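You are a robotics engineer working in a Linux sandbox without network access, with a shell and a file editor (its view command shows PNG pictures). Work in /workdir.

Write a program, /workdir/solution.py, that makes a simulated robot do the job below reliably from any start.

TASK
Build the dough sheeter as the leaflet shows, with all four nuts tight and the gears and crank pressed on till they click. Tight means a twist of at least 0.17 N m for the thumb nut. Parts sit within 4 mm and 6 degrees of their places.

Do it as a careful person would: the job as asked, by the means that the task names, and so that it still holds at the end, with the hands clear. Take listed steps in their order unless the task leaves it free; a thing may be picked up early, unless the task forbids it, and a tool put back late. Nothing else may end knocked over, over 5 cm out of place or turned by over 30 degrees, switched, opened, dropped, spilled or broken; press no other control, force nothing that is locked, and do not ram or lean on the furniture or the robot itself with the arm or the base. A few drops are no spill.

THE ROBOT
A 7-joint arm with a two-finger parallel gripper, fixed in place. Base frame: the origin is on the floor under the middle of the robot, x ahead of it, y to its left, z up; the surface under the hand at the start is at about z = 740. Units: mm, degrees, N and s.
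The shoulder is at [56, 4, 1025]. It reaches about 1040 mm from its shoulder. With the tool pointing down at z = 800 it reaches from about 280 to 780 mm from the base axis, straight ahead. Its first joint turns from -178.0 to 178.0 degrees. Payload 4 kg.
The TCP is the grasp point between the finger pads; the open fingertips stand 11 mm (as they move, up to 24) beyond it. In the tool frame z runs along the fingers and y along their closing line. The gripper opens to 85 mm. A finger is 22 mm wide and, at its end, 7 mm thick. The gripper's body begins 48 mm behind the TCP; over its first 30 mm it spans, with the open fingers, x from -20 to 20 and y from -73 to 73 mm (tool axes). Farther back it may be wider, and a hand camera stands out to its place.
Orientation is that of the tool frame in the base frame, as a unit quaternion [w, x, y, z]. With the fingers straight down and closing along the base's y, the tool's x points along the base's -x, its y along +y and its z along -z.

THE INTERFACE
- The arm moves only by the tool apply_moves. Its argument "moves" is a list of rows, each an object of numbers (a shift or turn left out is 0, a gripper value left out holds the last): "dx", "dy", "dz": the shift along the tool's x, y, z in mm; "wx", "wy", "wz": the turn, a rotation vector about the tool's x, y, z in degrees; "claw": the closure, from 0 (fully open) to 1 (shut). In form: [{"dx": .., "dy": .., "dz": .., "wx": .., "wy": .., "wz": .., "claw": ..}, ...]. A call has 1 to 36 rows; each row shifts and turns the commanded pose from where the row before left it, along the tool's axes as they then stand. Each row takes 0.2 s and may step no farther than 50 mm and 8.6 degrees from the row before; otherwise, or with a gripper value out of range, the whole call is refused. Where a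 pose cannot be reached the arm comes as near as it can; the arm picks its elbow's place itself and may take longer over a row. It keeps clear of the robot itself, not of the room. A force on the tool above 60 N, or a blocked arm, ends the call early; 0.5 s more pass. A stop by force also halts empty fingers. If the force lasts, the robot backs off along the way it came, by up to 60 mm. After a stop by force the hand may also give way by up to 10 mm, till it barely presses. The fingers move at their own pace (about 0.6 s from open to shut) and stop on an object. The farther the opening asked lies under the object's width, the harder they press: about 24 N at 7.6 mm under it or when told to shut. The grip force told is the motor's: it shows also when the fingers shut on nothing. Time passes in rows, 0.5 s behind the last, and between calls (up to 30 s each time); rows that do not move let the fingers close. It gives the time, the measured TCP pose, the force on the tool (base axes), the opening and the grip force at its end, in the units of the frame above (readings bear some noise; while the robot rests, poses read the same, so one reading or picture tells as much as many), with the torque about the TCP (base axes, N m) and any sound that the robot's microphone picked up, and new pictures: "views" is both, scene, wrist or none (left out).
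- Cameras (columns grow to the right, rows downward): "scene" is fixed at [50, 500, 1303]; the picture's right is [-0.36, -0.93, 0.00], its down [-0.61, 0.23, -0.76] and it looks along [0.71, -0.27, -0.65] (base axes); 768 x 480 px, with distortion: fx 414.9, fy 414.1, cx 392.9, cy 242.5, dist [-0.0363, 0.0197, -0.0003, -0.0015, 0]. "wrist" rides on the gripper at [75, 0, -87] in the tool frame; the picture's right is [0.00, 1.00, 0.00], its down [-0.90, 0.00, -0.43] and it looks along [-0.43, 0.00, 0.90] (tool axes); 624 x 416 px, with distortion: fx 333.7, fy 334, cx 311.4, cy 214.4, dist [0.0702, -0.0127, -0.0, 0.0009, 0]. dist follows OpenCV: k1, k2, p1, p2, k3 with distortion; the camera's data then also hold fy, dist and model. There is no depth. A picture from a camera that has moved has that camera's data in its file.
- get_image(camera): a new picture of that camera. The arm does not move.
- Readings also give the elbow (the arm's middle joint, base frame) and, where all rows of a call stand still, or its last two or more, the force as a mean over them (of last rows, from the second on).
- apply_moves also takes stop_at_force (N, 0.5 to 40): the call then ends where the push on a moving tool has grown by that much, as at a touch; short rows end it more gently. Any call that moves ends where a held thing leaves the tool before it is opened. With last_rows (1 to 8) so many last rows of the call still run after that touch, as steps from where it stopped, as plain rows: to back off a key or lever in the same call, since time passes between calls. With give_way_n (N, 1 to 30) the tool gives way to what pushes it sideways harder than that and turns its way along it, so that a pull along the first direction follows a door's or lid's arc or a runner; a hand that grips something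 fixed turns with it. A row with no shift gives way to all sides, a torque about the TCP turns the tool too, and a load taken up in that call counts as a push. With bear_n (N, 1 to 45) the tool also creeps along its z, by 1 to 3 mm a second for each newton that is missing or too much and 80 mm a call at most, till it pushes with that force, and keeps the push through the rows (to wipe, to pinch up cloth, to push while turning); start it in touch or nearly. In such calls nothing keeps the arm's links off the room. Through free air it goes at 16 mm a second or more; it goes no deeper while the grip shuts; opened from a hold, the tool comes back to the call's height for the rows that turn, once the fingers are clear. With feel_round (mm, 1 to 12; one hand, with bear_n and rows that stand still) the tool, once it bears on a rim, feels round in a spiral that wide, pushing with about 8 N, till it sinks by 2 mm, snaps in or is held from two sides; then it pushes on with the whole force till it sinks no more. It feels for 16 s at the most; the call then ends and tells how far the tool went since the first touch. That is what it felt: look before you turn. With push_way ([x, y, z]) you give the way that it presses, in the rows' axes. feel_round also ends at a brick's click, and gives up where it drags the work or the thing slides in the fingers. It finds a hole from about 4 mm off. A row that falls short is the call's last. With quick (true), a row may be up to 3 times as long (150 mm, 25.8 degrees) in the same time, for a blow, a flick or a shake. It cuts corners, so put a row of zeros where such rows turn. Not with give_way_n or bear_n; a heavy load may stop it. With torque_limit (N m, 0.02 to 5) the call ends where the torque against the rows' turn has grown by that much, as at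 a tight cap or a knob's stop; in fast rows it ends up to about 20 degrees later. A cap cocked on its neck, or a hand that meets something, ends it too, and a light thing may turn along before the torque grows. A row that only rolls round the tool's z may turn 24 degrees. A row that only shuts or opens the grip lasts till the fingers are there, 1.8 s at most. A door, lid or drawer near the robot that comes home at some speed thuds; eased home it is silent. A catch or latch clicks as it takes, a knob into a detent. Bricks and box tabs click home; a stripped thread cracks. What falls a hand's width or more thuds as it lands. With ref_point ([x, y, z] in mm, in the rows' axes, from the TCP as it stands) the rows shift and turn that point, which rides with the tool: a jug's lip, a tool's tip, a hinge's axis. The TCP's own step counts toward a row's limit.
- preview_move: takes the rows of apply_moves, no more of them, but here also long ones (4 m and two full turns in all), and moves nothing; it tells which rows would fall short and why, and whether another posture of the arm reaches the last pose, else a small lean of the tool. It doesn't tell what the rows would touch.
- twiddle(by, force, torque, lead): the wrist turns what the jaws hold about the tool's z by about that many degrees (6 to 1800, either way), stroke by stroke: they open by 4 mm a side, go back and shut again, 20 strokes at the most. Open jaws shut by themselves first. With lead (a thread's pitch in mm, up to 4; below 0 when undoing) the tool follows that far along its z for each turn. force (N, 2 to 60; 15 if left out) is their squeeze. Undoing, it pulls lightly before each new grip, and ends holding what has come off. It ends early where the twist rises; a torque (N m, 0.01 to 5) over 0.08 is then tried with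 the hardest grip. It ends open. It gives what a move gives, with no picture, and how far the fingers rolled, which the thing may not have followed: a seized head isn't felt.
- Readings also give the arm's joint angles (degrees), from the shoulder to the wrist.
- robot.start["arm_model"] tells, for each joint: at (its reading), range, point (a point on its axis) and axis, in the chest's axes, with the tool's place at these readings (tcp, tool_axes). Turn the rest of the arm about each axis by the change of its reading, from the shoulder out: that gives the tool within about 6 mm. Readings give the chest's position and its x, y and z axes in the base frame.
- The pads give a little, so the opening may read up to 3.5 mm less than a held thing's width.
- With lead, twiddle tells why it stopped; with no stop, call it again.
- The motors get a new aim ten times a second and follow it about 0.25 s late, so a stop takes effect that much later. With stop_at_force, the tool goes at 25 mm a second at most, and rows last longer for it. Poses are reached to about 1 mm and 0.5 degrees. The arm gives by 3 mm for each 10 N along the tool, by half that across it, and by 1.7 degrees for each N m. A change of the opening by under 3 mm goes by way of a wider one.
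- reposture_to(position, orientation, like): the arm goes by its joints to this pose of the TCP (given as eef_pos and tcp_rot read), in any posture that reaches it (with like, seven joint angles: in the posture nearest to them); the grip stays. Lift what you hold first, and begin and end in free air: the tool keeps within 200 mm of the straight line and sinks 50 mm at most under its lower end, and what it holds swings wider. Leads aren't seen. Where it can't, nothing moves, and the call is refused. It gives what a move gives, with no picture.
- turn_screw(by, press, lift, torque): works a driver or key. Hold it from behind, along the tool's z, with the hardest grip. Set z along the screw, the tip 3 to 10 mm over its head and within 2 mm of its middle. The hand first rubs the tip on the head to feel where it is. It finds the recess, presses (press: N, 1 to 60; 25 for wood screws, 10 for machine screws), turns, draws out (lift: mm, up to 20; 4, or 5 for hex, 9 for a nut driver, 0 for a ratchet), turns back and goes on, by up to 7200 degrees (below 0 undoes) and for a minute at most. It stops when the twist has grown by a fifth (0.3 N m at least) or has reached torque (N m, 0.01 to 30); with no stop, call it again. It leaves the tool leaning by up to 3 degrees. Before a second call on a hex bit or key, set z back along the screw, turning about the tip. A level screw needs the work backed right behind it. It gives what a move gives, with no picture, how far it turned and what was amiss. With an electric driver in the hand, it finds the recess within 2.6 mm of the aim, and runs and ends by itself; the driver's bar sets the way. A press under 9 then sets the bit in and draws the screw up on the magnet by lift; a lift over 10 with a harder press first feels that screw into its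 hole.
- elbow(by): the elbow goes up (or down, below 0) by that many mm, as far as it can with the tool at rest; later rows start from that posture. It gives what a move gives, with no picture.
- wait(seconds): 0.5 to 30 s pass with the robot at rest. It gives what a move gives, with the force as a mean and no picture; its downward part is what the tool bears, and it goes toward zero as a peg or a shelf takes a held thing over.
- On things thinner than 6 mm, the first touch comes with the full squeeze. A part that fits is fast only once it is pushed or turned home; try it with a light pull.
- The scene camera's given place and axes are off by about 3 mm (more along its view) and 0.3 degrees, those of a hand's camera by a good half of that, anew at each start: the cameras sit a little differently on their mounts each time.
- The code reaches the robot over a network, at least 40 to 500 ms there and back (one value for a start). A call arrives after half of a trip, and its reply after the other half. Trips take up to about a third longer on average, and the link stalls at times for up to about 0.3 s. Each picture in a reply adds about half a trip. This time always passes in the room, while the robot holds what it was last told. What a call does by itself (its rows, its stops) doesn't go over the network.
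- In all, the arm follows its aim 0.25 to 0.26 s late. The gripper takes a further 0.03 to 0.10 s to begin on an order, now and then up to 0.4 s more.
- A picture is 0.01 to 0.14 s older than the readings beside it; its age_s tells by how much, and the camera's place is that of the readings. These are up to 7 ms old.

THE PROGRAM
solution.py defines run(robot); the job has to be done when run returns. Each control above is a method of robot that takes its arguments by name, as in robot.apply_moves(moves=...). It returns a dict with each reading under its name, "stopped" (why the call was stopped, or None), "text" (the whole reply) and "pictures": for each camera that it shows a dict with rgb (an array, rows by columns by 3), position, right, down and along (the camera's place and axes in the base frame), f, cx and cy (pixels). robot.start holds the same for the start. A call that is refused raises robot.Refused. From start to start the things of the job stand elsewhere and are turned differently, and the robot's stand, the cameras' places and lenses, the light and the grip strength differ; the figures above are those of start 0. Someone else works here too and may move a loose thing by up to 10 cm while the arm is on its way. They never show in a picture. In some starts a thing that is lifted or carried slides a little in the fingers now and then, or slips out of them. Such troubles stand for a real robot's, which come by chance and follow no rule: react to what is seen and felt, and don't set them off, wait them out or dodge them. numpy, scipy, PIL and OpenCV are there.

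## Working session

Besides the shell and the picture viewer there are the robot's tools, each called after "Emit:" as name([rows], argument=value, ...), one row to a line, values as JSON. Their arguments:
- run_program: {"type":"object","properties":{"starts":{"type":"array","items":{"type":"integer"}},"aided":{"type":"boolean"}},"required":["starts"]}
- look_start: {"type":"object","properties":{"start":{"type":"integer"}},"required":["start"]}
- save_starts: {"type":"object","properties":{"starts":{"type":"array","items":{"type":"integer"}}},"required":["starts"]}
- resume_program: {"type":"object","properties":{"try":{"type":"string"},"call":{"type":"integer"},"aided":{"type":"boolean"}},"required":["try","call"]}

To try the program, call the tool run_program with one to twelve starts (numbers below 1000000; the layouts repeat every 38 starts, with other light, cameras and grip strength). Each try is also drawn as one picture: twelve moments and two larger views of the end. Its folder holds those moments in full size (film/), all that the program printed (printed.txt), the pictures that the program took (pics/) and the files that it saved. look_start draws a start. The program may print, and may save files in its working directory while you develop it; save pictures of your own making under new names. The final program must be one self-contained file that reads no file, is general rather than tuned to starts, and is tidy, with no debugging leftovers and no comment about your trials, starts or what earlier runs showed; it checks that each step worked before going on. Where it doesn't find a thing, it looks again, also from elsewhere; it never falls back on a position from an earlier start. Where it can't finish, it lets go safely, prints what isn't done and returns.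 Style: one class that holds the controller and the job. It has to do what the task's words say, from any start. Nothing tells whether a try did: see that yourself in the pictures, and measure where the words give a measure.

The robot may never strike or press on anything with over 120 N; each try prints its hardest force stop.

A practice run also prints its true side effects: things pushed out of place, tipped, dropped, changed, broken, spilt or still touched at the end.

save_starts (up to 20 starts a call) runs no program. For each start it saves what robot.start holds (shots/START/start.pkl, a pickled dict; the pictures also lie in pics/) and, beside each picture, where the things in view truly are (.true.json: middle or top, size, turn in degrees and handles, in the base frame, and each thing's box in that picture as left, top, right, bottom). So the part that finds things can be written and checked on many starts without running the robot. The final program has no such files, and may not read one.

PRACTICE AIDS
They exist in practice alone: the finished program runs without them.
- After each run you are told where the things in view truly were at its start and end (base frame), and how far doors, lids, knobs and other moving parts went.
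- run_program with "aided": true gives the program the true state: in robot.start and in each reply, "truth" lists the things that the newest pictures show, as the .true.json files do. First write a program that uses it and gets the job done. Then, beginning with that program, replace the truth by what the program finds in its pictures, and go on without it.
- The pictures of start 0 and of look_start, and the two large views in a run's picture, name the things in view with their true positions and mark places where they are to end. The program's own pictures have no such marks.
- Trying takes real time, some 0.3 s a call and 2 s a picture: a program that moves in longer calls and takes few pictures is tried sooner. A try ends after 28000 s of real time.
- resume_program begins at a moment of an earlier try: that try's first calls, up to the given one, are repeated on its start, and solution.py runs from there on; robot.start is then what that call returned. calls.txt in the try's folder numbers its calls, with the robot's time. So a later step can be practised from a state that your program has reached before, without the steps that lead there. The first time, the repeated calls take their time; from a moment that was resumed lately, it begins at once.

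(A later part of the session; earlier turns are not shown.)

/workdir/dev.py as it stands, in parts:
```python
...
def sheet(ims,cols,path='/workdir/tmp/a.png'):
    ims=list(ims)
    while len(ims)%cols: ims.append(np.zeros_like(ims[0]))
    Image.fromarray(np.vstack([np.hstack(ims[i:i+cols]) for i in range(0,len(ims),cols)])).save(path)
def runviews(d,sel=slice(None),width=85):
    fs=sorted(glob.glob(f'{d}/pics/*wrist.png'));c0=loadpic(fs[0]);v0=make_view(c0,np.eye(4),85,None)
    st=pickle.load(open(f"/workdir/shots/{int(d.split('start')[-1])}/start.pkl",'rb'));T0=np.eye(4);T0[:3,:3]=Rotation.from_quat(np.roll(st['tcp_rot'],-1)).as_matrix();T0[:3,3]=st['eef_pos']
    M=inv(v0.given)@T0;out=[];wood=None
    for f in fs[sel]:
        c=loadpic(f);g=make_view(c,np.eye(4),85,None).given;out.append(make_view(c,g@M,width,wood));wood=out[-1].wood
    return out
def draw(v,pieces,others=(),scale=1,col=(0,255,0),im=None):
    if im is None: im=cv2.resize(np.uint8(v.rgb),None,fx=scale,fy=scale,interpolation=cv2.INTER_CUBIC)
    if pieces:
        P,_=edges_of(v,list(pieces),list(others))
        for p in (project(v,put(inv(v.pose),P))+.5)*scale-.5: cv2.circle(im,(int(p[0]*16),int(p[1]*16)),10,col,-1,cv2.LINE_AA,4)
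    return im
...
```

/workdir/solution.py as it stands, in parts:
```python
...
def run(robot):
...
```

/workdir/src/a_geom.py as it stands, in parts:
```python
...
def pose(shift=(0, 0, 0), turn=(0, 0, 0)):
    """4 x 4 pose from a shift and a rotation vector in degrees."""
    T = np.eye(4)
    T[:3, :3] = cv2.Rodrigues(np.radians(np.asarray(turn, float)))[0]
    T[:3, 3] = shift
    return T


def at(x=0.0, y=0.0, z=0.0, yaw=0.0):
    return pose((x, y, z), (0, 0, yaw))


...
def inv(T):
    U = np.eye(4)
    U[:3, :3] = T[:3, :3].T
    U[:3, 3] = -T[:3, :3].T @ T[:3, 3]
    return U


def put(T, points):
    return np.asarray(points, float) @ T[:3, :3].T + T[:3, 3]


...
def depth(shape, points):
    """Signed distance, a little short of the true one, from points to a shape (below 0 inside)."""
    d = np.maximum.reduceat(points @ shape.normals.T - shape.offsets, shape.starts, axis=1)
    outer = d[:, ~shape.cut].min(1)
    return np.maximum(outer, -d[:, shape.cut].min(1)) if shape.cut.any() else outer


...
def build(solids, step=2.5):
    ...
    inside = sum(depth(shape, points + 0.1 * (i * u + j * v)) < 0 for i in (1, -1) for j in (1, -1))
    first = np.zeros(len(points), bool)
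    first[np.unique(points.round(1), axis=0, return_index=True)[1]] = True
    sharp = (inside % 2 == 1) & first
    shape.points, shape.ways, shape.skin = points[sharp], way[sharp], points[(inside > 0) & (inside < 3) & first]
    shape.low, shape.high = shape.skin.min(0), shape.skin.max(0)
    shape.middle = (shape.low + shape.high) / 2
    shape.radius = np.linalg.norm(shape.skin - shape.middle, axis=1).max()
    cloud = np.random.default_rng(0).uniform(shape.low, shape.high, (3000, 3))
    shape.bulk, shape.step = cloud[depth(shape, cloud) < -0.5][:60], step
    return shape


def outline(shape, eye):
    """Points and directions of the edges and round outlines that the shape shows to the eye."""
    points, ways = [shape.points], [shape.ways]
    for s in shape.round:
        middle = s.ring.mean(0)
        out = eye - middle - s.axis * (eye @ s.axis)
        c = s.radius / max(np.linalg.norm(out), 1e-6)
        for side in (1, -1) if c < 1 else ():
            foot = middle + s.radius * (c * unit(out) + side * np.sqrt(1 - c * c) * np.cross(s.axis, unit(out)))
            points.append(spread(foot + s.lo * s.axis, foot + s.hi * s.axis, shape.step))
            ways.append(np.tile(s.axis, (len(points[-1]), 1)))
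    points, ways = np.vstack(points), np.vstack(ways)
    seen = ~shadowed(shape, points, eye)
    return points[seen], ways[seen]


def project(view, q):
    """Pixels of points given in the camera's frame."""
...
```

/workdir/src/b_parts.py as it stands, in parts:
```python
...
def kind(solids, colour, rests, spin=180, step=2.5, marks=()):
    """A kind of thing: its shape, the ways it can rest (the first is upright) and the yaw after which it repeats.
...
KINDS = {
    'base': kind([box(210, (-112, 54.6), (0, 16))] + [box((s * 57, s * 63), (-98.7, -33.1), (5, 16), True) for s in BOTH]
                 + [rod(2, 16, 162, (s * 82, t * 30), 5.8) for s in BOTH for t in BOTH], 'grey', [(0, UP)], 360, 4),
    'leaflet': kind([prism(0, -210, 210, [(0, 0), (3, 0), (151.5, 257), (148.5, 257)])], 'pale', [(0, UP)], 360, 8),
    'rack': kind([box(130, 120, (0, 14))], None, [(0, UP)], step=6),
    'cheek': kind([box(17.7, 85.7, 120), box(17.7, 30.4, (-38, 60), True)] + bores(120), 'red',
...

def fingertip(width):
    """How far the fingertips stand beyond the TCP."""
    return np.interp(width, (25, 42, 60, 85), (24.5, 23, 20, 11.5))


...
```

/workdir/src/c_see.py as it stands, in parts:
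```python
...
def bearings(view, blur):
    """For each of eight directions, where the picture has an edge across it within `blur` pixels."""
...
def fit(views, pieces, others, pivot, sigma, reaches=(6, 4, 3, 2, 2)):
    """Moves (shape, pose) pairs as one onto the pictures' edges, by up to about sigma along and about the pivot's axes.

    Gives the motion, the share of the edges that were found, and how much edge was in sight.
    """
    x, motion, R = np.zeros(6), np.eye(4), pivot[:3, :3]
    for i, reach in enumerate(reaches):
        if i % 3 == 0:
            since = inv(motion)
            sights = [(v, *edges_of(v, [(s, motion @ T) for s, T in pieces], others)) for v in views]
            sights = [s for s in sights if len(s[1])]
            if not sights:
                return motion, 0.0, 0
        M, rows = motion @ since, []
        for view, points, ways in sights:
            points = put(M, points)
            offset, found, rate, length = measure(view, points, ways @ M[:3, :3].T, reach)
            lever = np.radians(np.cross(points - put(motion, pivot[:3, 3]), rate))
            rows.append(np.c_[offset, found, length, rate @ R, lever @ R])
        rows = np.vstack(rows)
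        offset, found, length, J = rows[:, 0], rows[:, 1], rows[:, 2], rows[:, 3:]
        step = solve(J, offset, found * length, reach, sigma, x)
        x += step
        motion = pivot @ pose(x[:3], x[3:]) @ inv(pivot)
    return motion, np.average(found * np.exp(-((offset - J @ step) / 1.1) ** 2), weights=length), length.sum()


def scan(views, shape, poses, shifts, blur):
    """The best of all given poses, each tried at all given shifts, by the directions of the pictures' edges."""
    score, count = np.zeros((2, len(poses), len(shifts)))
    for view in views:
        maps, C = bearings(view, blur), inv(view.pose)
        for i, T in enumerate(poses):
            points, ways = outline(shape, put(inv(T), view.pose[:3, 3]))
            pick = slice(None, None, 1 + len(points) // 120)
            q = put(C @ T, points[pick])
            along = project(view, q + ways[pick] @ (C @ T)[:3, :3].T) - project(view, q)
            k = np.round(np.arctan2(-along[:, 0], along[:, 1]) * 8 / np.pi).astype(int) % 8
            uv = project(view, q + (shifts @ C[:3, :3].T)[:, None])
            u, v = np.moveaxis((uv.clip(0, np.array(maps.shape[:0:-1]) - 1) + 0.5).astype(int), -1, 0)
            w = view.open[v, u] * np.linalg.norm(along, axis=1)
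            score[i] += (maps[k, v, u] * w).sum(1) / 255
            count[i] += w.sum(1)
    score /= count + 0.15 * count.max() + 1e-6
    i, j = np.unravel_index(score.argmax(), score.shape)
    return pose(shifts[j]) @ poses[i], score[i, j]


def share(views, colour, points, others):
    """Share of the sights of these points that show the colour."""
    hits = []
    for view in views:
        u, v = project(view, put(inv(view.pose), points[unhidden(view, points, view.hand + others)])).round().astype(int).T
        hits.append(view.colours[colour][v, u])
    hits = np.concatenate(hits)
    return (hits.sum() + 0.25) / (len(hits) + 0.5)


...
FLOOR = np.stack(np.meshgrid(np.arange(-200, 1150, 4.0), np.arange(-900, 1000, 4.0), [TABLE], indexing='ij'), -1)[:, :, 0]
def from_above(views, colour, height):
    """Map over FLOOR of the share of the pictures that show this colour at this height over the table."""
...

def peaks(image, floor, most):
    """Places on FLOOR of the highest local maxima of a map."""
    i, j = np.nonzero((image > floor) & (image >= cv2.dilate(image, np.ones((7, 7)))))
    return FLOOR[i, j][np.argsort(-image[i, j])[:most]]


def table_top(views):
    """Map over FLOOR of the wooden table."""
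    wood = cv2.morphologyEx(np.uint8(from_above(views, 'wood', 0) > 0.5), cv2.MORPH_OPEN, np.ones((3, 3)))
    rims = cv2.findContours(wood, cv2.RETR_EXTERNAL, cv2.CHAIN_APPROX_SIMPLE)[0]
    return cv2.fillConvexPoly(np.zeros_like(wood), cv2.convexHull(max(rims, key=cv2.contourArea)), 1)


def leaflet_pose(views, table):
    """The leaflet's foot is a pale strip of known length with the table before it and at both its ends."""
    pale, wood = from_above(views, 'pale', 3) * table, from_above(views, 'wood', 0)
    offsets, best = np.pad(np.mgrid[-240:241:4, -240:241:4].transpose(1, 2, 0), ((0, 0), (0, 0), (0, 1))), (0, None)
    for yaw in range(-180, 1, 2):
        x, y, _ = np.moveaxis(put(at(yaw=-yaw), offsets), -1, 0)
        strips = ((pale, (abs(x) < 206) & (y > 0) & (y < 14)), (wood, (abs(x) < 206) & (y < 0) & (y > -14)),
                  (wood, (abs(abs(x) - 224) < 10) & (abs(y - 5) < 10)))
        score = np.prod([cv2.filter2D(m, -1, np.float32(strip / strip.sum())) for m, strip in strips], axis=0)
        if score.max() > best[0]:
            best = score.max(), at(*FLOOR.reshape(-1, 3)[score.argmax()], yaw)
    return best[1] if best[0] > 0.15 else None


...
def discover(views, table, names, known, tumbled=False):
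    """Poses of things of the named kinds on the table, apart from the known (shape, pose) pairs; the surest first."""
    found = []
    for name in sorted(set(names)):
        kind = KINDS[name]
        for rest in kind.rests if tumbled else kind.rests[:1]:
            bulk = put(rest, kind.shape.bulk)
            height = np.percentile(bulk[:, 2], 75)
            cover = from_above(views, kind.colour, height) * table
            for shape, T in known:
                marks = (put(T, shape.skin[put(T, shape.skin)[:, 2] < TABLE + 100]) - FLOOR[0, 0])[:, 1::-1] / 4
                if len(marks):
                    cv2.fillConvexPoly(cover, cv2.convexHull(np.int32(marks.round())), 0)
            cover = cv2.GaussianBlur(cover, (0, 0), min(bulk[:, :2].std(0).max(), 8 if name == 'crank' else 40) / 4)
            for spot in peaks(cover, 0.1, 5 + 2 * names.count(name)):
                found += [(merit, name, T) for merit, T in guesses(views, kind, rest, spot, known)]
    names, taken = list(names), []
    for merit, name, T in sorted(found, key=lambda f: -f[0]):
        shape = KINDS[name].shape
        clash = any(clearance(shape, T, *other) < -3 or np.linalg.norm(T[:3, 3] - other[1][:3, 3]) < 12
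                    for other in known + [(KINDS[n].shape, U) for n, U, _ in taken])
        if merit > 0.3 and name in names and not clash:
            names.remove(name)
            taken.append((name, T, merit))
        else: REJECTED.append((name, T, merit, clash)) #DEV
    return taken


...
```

View /workdir/tmp/a.png

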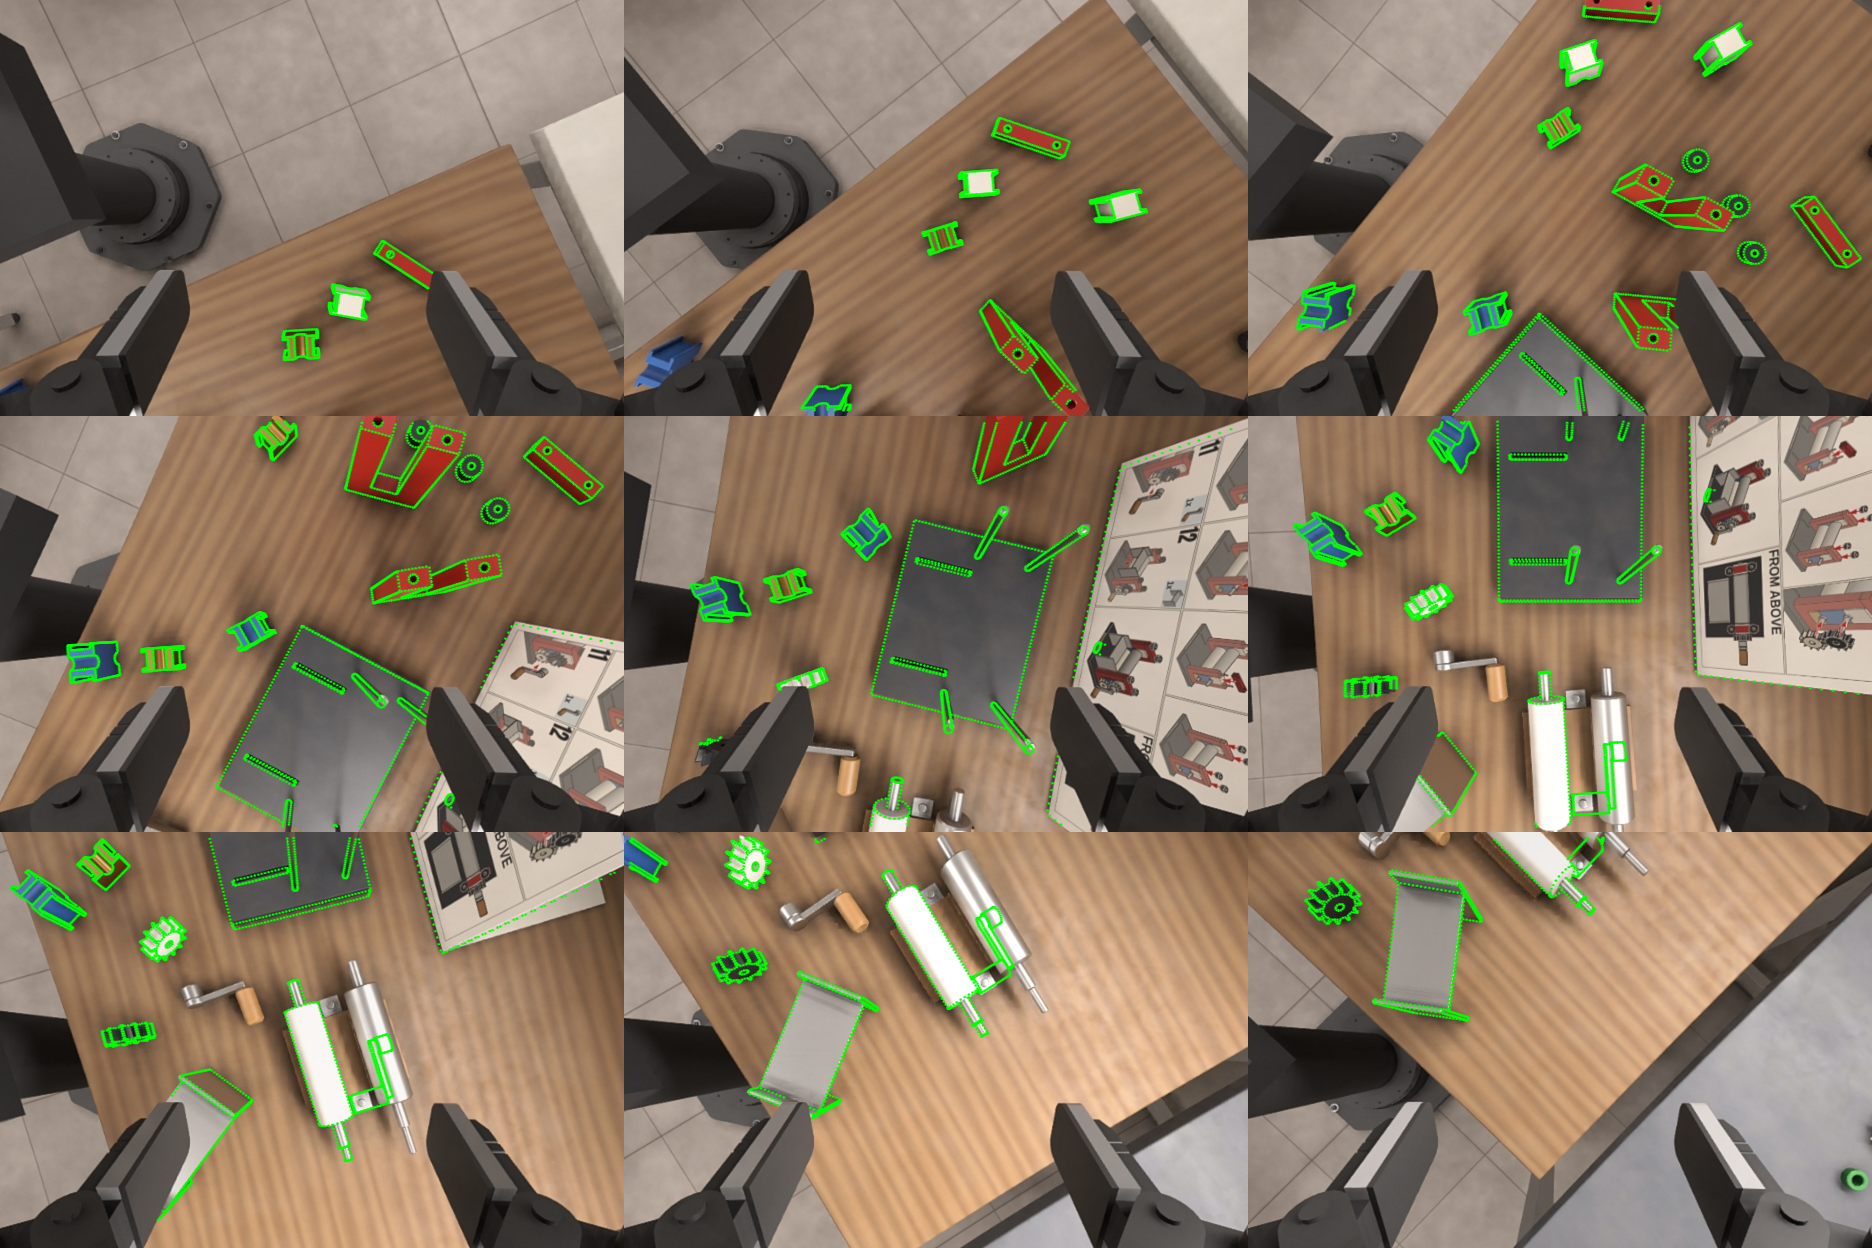

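```bash
cd /workdir && python3 - <<'E'
s=open('src/a_geom.py').read()
s=s.replace("shape.bulk, shape.step = cloud[depth(shape, cloud) < -0.5][:60], step","shape.bulk, shape.step = cloud[depth(shape, cloud) < -0.5][:150], step").replace("(3000, 3)","(2000, 3)")
open('src/a_geom.py','w').write(s)
s=open('src/b_parts.py').read()
s=s.replace("[(0, 0), (3, 0), (151.5, 257), (148.5, 257)]","[(0, 0), (152, 0), (152, 257), (148.5, 257)]")
s=s.replace("\n\n\ndef fingertip","\nKINDS['crank'].shape.bulk = KINDS['crank'].shape.bulk[KINDS['crank'].shape.bulk[:, 0] < 15]\n\n\ndef fingertip")
open('src/b_parts.py','w').write(s)
s=open('src/c_see.py').read()
s=s.replace("return motion, np.average(found * np.exp(-((offset - J @ step) / 1.1) ** 2), weights=length), length.sum()","return motion, found * np.exp(-((offset - J @ step) / 1.1) ** 2) @ length / (length.sum() + 3), length.sum()")
i=s.index("def scan(");j=s.index("def share(")
s=s[:i]+'''def scan(views, shape, poses, shifts, blur):
    """The best of all given poses, each tried at all given shifts, by the directions of the pictures' edges."""
    score, count = np.zeros((2, len(poses), len(shifts)))
    for view in views:
        maps, C = bearings(view, blur), inv(view.pose)
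        for i, T in enumerate(poses):
            points, ways = outline(shape, put(inv(T), view.pose[:3, 3]), 1 + len(shape.points) // 170)
            q = put(C @ T, points)
            uv = project(view, q + np.r_[np.zeros((1, 3)), C[:3, :3].T][:, None])
            along = project(view, q + ways @ (C @ T)[:3, :3].T) - uv[0]
            k = np.round(np.arctan2(-along[:, 0], along[:, 1]) * 8 / np.pi).astype(int) % 8
            uv = np.float32(uv[0] + np.tensordot(shifts, uv[1:] - uv[0], 1))
            w = cv2.remap(view.open.view(np.uint8), uv, None, cv2.INTER_NEAREST) * np.linalg.norm(along, axis=1)
            uv[..., 1] += k * maps.shape[1]
            score[i] += (cv2.remap(maps.reshape(-1, maps.shape[2]), uv, None, cv2.INTER_NEAREST) * w).sum(1) / 255
            count[i] += w.sum(1)
    score /= count + 0.15 * count.max() + 1e-6
    i, j = np.unravel_index(score.argmax(), score.shape)
    return pose(shifts[j]) @ poses[i], score[i, j]


'''+s[j:]
i=s.index("def peaks(");j=s.index("def table_top(")
s=s[:i]+'''def peaks(cover, bulk, most):
    """Places on FLOOR where a map holds a patch that spreads as these points do, in whatever direction."""
    spreads, offsets = np.linalg.svd(bulk[:, :2] - bulk[:, :2].mean(0))[1] / np.sqrt(len(bulk)), np.mgrid[-96:97:4, -96:97:4].T
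    image = np.zeros_like(cover)
    for yaw in range(0, 180, 15 if spreads[0] > 1.5 * spreads[1] else 180):
        bell = np.exp(-0.5 * ((offsets @ at(yaw=yaw)[:2, :2] / spreads) ** 2).sum(-1))
        image = np.maximum(image, cv2.filter2D(cover, -1, np.float32(bell / bell.sum())))
    i, j = np.nonzero((image > 0.12) & (image >= cv2.dilate(image, np.ones((9, 9)))))
    return FLOOR[i, j][np.argsort(-image[i, j])[:most]]


'''+s[j:]
s=s.replace("""            cover = cv2.GaussianBlur(cover, (0, 0), min(bulk[:, :2].std(0).max(), 8 if name == 'crank' else 40) / 4)
            for spot in peaks(cover, 0.1, 5 + 2 * names.count(name)):""","""            for spot in peaks(cover, bulk, 2 * names.count(name) + (3 if kind.shape.radius > 70 else 7)):""")
s=s.replace("range(-180, 1, 2)","range(-180, 1, 3)")
open('src/c_see.py','w').write(s)
s=open('src/a_geom.py').read()
s=s.replace('def outline(shape, eye):','def outline(shape, eye, stride=1):').replace("points, ways = np.vstack(points), np.vstack(ways)\n    seen","points, ways = np.vstack(points)[::stride], np.vstack(ways)[::stride]\n    seen")
open('src/a_geom.py','w').write(s)
s=open('tmp/f1.py').read()
s=s.replace("    known=[","    p=put(inv(L),FLOOR);table[(abs(p[...,0])<220)&(p[...,1]>-4)]=0\n    known=[")
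open('tmp/f1.py','w').write(s)
E
export OMP_NUM_THREADS=1 OPENBLAS_NUM_THREADS=1; (python3 tmp/f1.py 0 2 5 11 13 14 > tmp/o1.txt 2>&1 &  python3 tmp/f1.py 26 29 31 35 12 4 > tmp/o2.txt 2>&1; wait); cat tmp/o1.txt tmp/o2.txt
```

```text
START 0 leaflet [747.38 110.48 740.  ] -92 0.69 3.9
 mount [ 0.81 -1.62  2.85] [ 0.03  0.22 -0.18] t 9.4 t 11.2 t 25.3 t 41.4 mount [ 1.09 -1.35  2.43] [ 0.05  0.16 -0.23] 44.9
  20 base:0.58 cheek:0.76 cheek:0.76 white r:0.72 feed br:0.67 steel r:0.65 top bea:0.86 gap blo:0.85 top bea:0.84 gap blo:0.83 bronze :0.82 cap bar:0.80 cap bar:0.80 bronze :0.77 thumb n:0.76 thumb n:0.75 thumb n:0.74 white g:0.71 crank:0.70 black g:0.68
  rejected crank:0.47c cap bar:0.45 top bea:0.43c steel r:0.43c white r:0.41c white r:0.37c thumb n:0.36c top bea:0.36c cheek:0.35
  OFF base [604.0, 107.0, 821.0] [4.15]
START 2 leaflet [758.14 -64.17 740.  ] -88 0.65 3.1
 mount [-0.33 -0.32  2.92] [-0.29  0.2  -0.09] t 7.0 t 7.9 t 19.1 t 31.6 mount [ 0.46 -0.02  2.54] [-0.25  0.06 -0.05] 35.7
  20 base:0.50 cheek:0.76 cheek:0.72 white r:0.70 feed br:0.68 steel r:0.67 gap blo:0.83 top bea:0.83 cap bar:0.81 bronze :0.81 top bea:0.81 bronze :0.78 gap blo:0.75 cap bar:0.73 thumb n:0.73 thumb n:0.72 thumb n:0.72 thumb n:0.69 white g:0.64 black g:0.64
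  rejected steel r:0.44c white r:0.39c top bea:0.37c feed br:0.37 thumb n:0.36c crank:0.29c top bea:0.28c crank:0.27c white g:0.27c
  OFF base [481.0, -84.0, 821.0] [2.04]
START 5 leaflet [731.8   11.55 740.  ] -87 0.6 2.9
 mount [0.02 1.75 1.68] [-0.26  0.36  0.08] t 7.5 t 9.0 t 20.7 t 33.6 mount [0.3  2.49 1.23] [-0.17  0.31  0.11] 36.8
  20 base:0.54 cheek:0.74 white r:0.70 steel r:0.65 feed br:0.57 top bea:0.85 bronze :0.84 cap bar:0.84 bronze :0.78 top bea:0.78 thumb n:0.78 gap blo:0.77 cap bar:0.77 gap blo:0.75 thumb n:0.75 crank:0.73 thumb n:0.72 thumb n:0.70 black g:0.63 white g:0.59
  rejected base:0.54c crank:0.52c cap bar:0.47 steel r:0.42c white r:0.41c cap bar:0.40 thumb n:0.39c white r:0.36c feed br:0.31
  OFF base [529.0, -30.0, 821.0] [4.43]
  OFF cheek [577.0, 194.0, 800.0] [79.49]
  OFF steel roller [631.0, -295.0, 766.0] [2.33]
START 11 leaflet [717.95 163.09 740.  ] -88 0.69 1.9
 mount [-1.2   0.22  2.98] [ 0.21  0.08 -0.18] t 4.6 t 6.1 t 20.6 t 38.7 mount [-0.8   0.33  2.48] [ 0.18  0.02 -0.16] 43.6
  21 base:0.57 cheek:0.75 cheek:0.75 white r:0.73 steel r:0.66 feed br:0.62 cap bar:0.85 top bea:0.84 gap blo:0.83 top bea:0.82 cap bar:0.81 thumb n:0.78 thumb n:0.77 bronze :0.76 gap blo:0.76 bronze :0.75 thumb n:0.75 thumb n:0.72 black g:0.67 crank:0.66 white g:0.60
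  rejected cap bar:0.63 steel r:0.43c white r:0.42c white r:0.41c thumb n:0.38c white r:0.37c white g:0.37c top bea:0.34 feed br:0.34c
START 13 leaflet [635.81 427.73 740.  ] -47 0.77 2.0
 mount [-0.76 -0.03 -0.84] [ 0.02  0.11 -0.04] t 4.6 t 6.1 t 18.3 t 36.2 mount [-0.22  0.41 -0.92] [ 0.08  0.01 -0.02] 40.9
  21 base:0.64 cheek:0.78 cheek:0.73 steel r:0.71 white r:0.66 feed br:0.63 top bea:0.87 bronze :0.83 gap blo:0.83 bronze :0.81 top bea:0.79 gap blo:0.78 thumb n:0.78 cap bar:0.77 thumb n:0.75 thumb n:0.73 cap bar:0.71 thumb n:0.71 crank:0.69 black g:0.67 white g:0.61
  rejected cheek:0.73c white r:0.44c steel r:0.41c white r:0.40c white r:0.37c top bea:0.35c steel r:0.35 white g:0.34c thumb n:0.31c
START 14 leaflet [669.8   62.24 740.  ] -85 0.74 2.2
 mount [-1.48  0.54  2.52] [0.19 0.05 0.01] t 5.7 t 7.4 t 18.0 t 33.9 mount [-1.01  0.55  1.76] [ 0.15 -0.03  0.01] 38.5
  21 base:0.57 cheek:0.72 cheek:0.62 white r:0.70 steel r:0.62 feed br:0.58 top bea:0.84 top bea:0.83 cap bar:0.83 bronze :0.81 gap blo:0.80 bronze :0.78 cap bar:0.76 thumb n:0.75 gap blo:0.74 thumb n:0.74 white g:0.65 thumb n:0.63 thumb n:0.61 black g:0.58 crank:0.56
  rejected cheek:0.72c white g:0.46c white r:0.42c steel r:0.40c top bea:0.36c crank:0.35c white r:0.34c crank:0.32 thumb n:0.31c
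START 26 leaflet [784.55 -13.31 740.  ] -93 0.76 4.8
 mount [0.67 0.76 2.66] [ 0.02  0.05 -0.03] t 10.6 t 12.7 t 28.2 t 43.3 mount [1.12 1.19 2.  ] [ 0.07 -0.03 -0.04] 46.0
  17 base:0.58 cheek:0.78 cheek:0.74 white r:0.68 steel r:0.67 feed br:0.63 top bea:0.85 cap bar:0.85 gap blo:0.83 cap bar:0.82 gap blo:0.81 bronze :0.81 bronze :0.75 thumb n:0.72 thumb n:0.71 black g:0.65 white g:0.60
  rejected cheek:0.77c cap bar:0.55c white r:0.43c steel r:0.40c thumb n:0.39c white r:0.38c white r:0.38c cheek:0.34 top bea:0.32c
  OFF top bearing [562.0, 549.0, 757.0] [95.44]
  OFF thumb nut [388.0, 423.0, 748.0] [197.81 280.5 ]
  OFF thumb nut [568.0, 333.0, 748.0] [151.74  86.64]
START 29 leaflet [753.29 169.41 740.  ] -94 0.69 2.8
 mount [-1.53 -1.58 -0.23] [0.07 0.25 0.11] t 6.7 t 7.8 t 17.4 t 31.2 mount [-1.24 -1.35 -0.58] [0.09 0.21 0.15] 35.1
  20 base:0.63 cheek:0.73 cheek:0.63 white r:0.73 steel r:0.68 feed br:0.68 top bea:0.89 top bea:0.85 gap blo:0.82 bronze :0.82 cap bar:0.78 bronze :0.77 gap blo:0.76 cap bar:0.76 thumb n:0.76 thumb n:0.74 thumb n:0.73 thumb n:0.69 white g:0.60 black g:0.60
  rejected base:0.63c steel r:0.43c crank:0.42c white r:0.42c white r:0.41c white r:0.37c feed br:0.37 cheek:0.33c top bea:0.32c
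  OFF base [613.0, 15.0, 821.0] [2.02]
START 31 leaflet [641.43 434.58 740.  ] -43 0.8 2.7
 mount [ 0.29 -0.04  2.63] [-0.02  0.07  0.04] t 5.4 t 6.6 t 17.0 t 28.7 mount [0.38 0.05 2.09] [-0.02  0.06  0.08] 32.7
  20 base:0.66 cheek:0.82 cheek:0.76 steel r:0.72 white r:0.67 feed br:0.65 cap bar:0.91 cap bar:0.87 top bea:0.87 gap blo:0.85 gap blo:0.85 bronze :0.85 thumb n:0.79 bronze :0.78 thumb n:0.78 thumb n:0.77 thumb n:0.77 top bea:0.75 black g:0.66 white g:0.61
  rejected white r:0.45c steel r:0.42c white r:0.41c white r:0.38c thumb n:0.37c steel r:0.35 top bea:0.35c feed br:0.33 base:0.32
START 35 leaflet [751.18 321.73 740.  ] -50 0.76 2.1
 mount [0.51 0.94 1.31] [-0.08  0.13 -0.09] t 3.8 t 4.8 t 14.8 t 34.8 mount [0.78 1.29 0.76] [-0.04  0.09 -0.09] 39.1
  20 base:0.66 cheek:0.77 cheek:0.76 white r:0.69 feed br:0.63 steel r:0.49 top bea:0.88 top bea:0.86 gap blo:0.84 gap blo:0.83 cap bar:0.83 cap bar:0.82 thumb n:0.79 bronze :0.78 thumb n:0.78 thumb n:0.76 bronze :0.75 thumb n:0.74 black g:0.66 white g:0.60
  rejected top bea:0.84 white r:0.49 white r:0.48c white r:0.39c steel r:0.39c steel r:0.36c top bea:0.35c thumb n:0.32c base:0.31
  OFF base [537.0, 132.0, 821.0] [2.33]
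  OFF top bearing [252.0, 233.0, 757.0] [ 96.17 646.57]
START 12 leaflet [656.4 -11.5 740. ] -92 0.59 3.8
 mount [-2.25  0.88 -1.37] [-0.1   0.17 -0.31] t 11.1 t 13.1 t 27.0 t 46.2 mount [-1.89  0.66 -1.21] [-0.14  0.09 -0.28] 50.6
  20 base:0.63 cheek:0.79 cheek:0.76 white r:0.73 feed br:0.67 steel r:0.62 top bea:0.87 top bea:0.86 gap blo:0.86 gap blo:0.84 cap bar:0.82 bronze :0.82 bronze :0.81 cap bar:0.80 thumb n:0.77 thumb n:0.76 thumb n:0.72 thumb n:0.68 black g:0.66 white g:0.65
  rejected cheek:0.75c cap bar:0.64 steel r:0.43c white r:0.42c base:0.41 white r:0.37c white r:0.33c thumb n:0.33c top bea:0.31c
  OFF base [347.0, 21.0, 821.0] [3.48]
START 4 leaflet [687.92  -7.68 740.  ] -87 0.88 2.4
 mount [-0.34 -1.26 -2.45] [-0.13  0.12 -0.04] t 6.1 t 7.3 t 17.8 t 35.7 mount [ 0.43 -0.53 -3.1 ] [-0.04 -0.01 -0.03] 40.4
  20 base:0.63 cheek:0.82 cheek:0.74 feed br:0.75 white r:0.70 steel r:0.70 top bea:0.90 gap blo:0.88 gap blo:0.87 cap bar:0.87 cap bar:0.81 thumb n:0.79 bronze :0.79 top bea:0.77 thumb n:0.77 bronze :0.76 thumb n:0.75 thumb n:0.73 black g:0.64 white g:0.62
  rejected white r:0.43c steel r:0.40c steel r:0.39c steel r:0.35c top bea:0.34 top bea:0.33c feed br:0.30 base:0.29 white g:0.28
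```

```bash
cd /workdir && cat > tmp/t.py <<'E'
exec(open('/workdir/dev.py').read())
ims=[]
for s,idx in((26,(2,3)),(35,(4,5)),(5,(3,4)),(2,(7,8))):
    V=runviews(f'runs/009_start{s}',slice(1,12));got=pickle.load(open(f'tmp/got{s}.pkl','rb'));known=[(KINDS[n].shape,T) for n,T,_ in got]
    if s==35: print([(n,T[:2,3].round()) for n,T,_ in got if n[:3] in('top','ste','whi')])
    ims+=[draw(V[i],known) for i in idx]
    if s==26:
        t=table_top(V);a=np.dstack([t*80,from_above(V,'dark',12)*255,from_above(V,'pale',25)*255]).astype(np.uint8)[::-1,::-1];ims.append(cv2.resize(a,(624,416)))
sheet(ims,3)
import cProfile,pstats
cProfile.run("discover(V,table_top(V),['feed bridge','white roller','crank','thumb nut','white gear'],known[-1:])",'tmp/prof');pstats.Stats('tmp/prof').sort_stats('tottime').print_stats(8)
E
python3 tmp/t.py | cut -c1-200
```

```text
[('white roller', array([806., -14.])), ('steel roller', array([856.,  37.])), ('top bearing', array([343., 263.])), ('top bearing', array([ 803., -105.])), ('white gear', array([558., -81.]))]
Mon Dec 21 18:38:18 2026    tmp/prof

         3458733 function calls in 12.395 seconds

   Ordered by: internal time
   List reduced from 225 to 8 due to restriction <8>

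   ncalls  tottime  percall  cumtime  percall filename:lineno(function)
       51    1.090    0.021    9.549    0.187 /workdir/src/c_see.py:108(scan)
     4388    0.974    0.000    1.497    0.000 /workdir/src/a_geom.py:77(shadowed)
    67418    0.787    0.000    0.787    0.000 {method 'reduce' of 'numpy.ufunc' objects}
     3905    0.721    0.000    5.841    0.001 /workdir/src/a_geom.py:127(outline)
    10633    0.688    0.000    0.977    0.000 /workdir/src/a_geom.py:143(project)
       49    0.593    0.012    0.593    0.012 {filter2D}
     9546    0.478    0.000    0.478    0.000 {remap}
```

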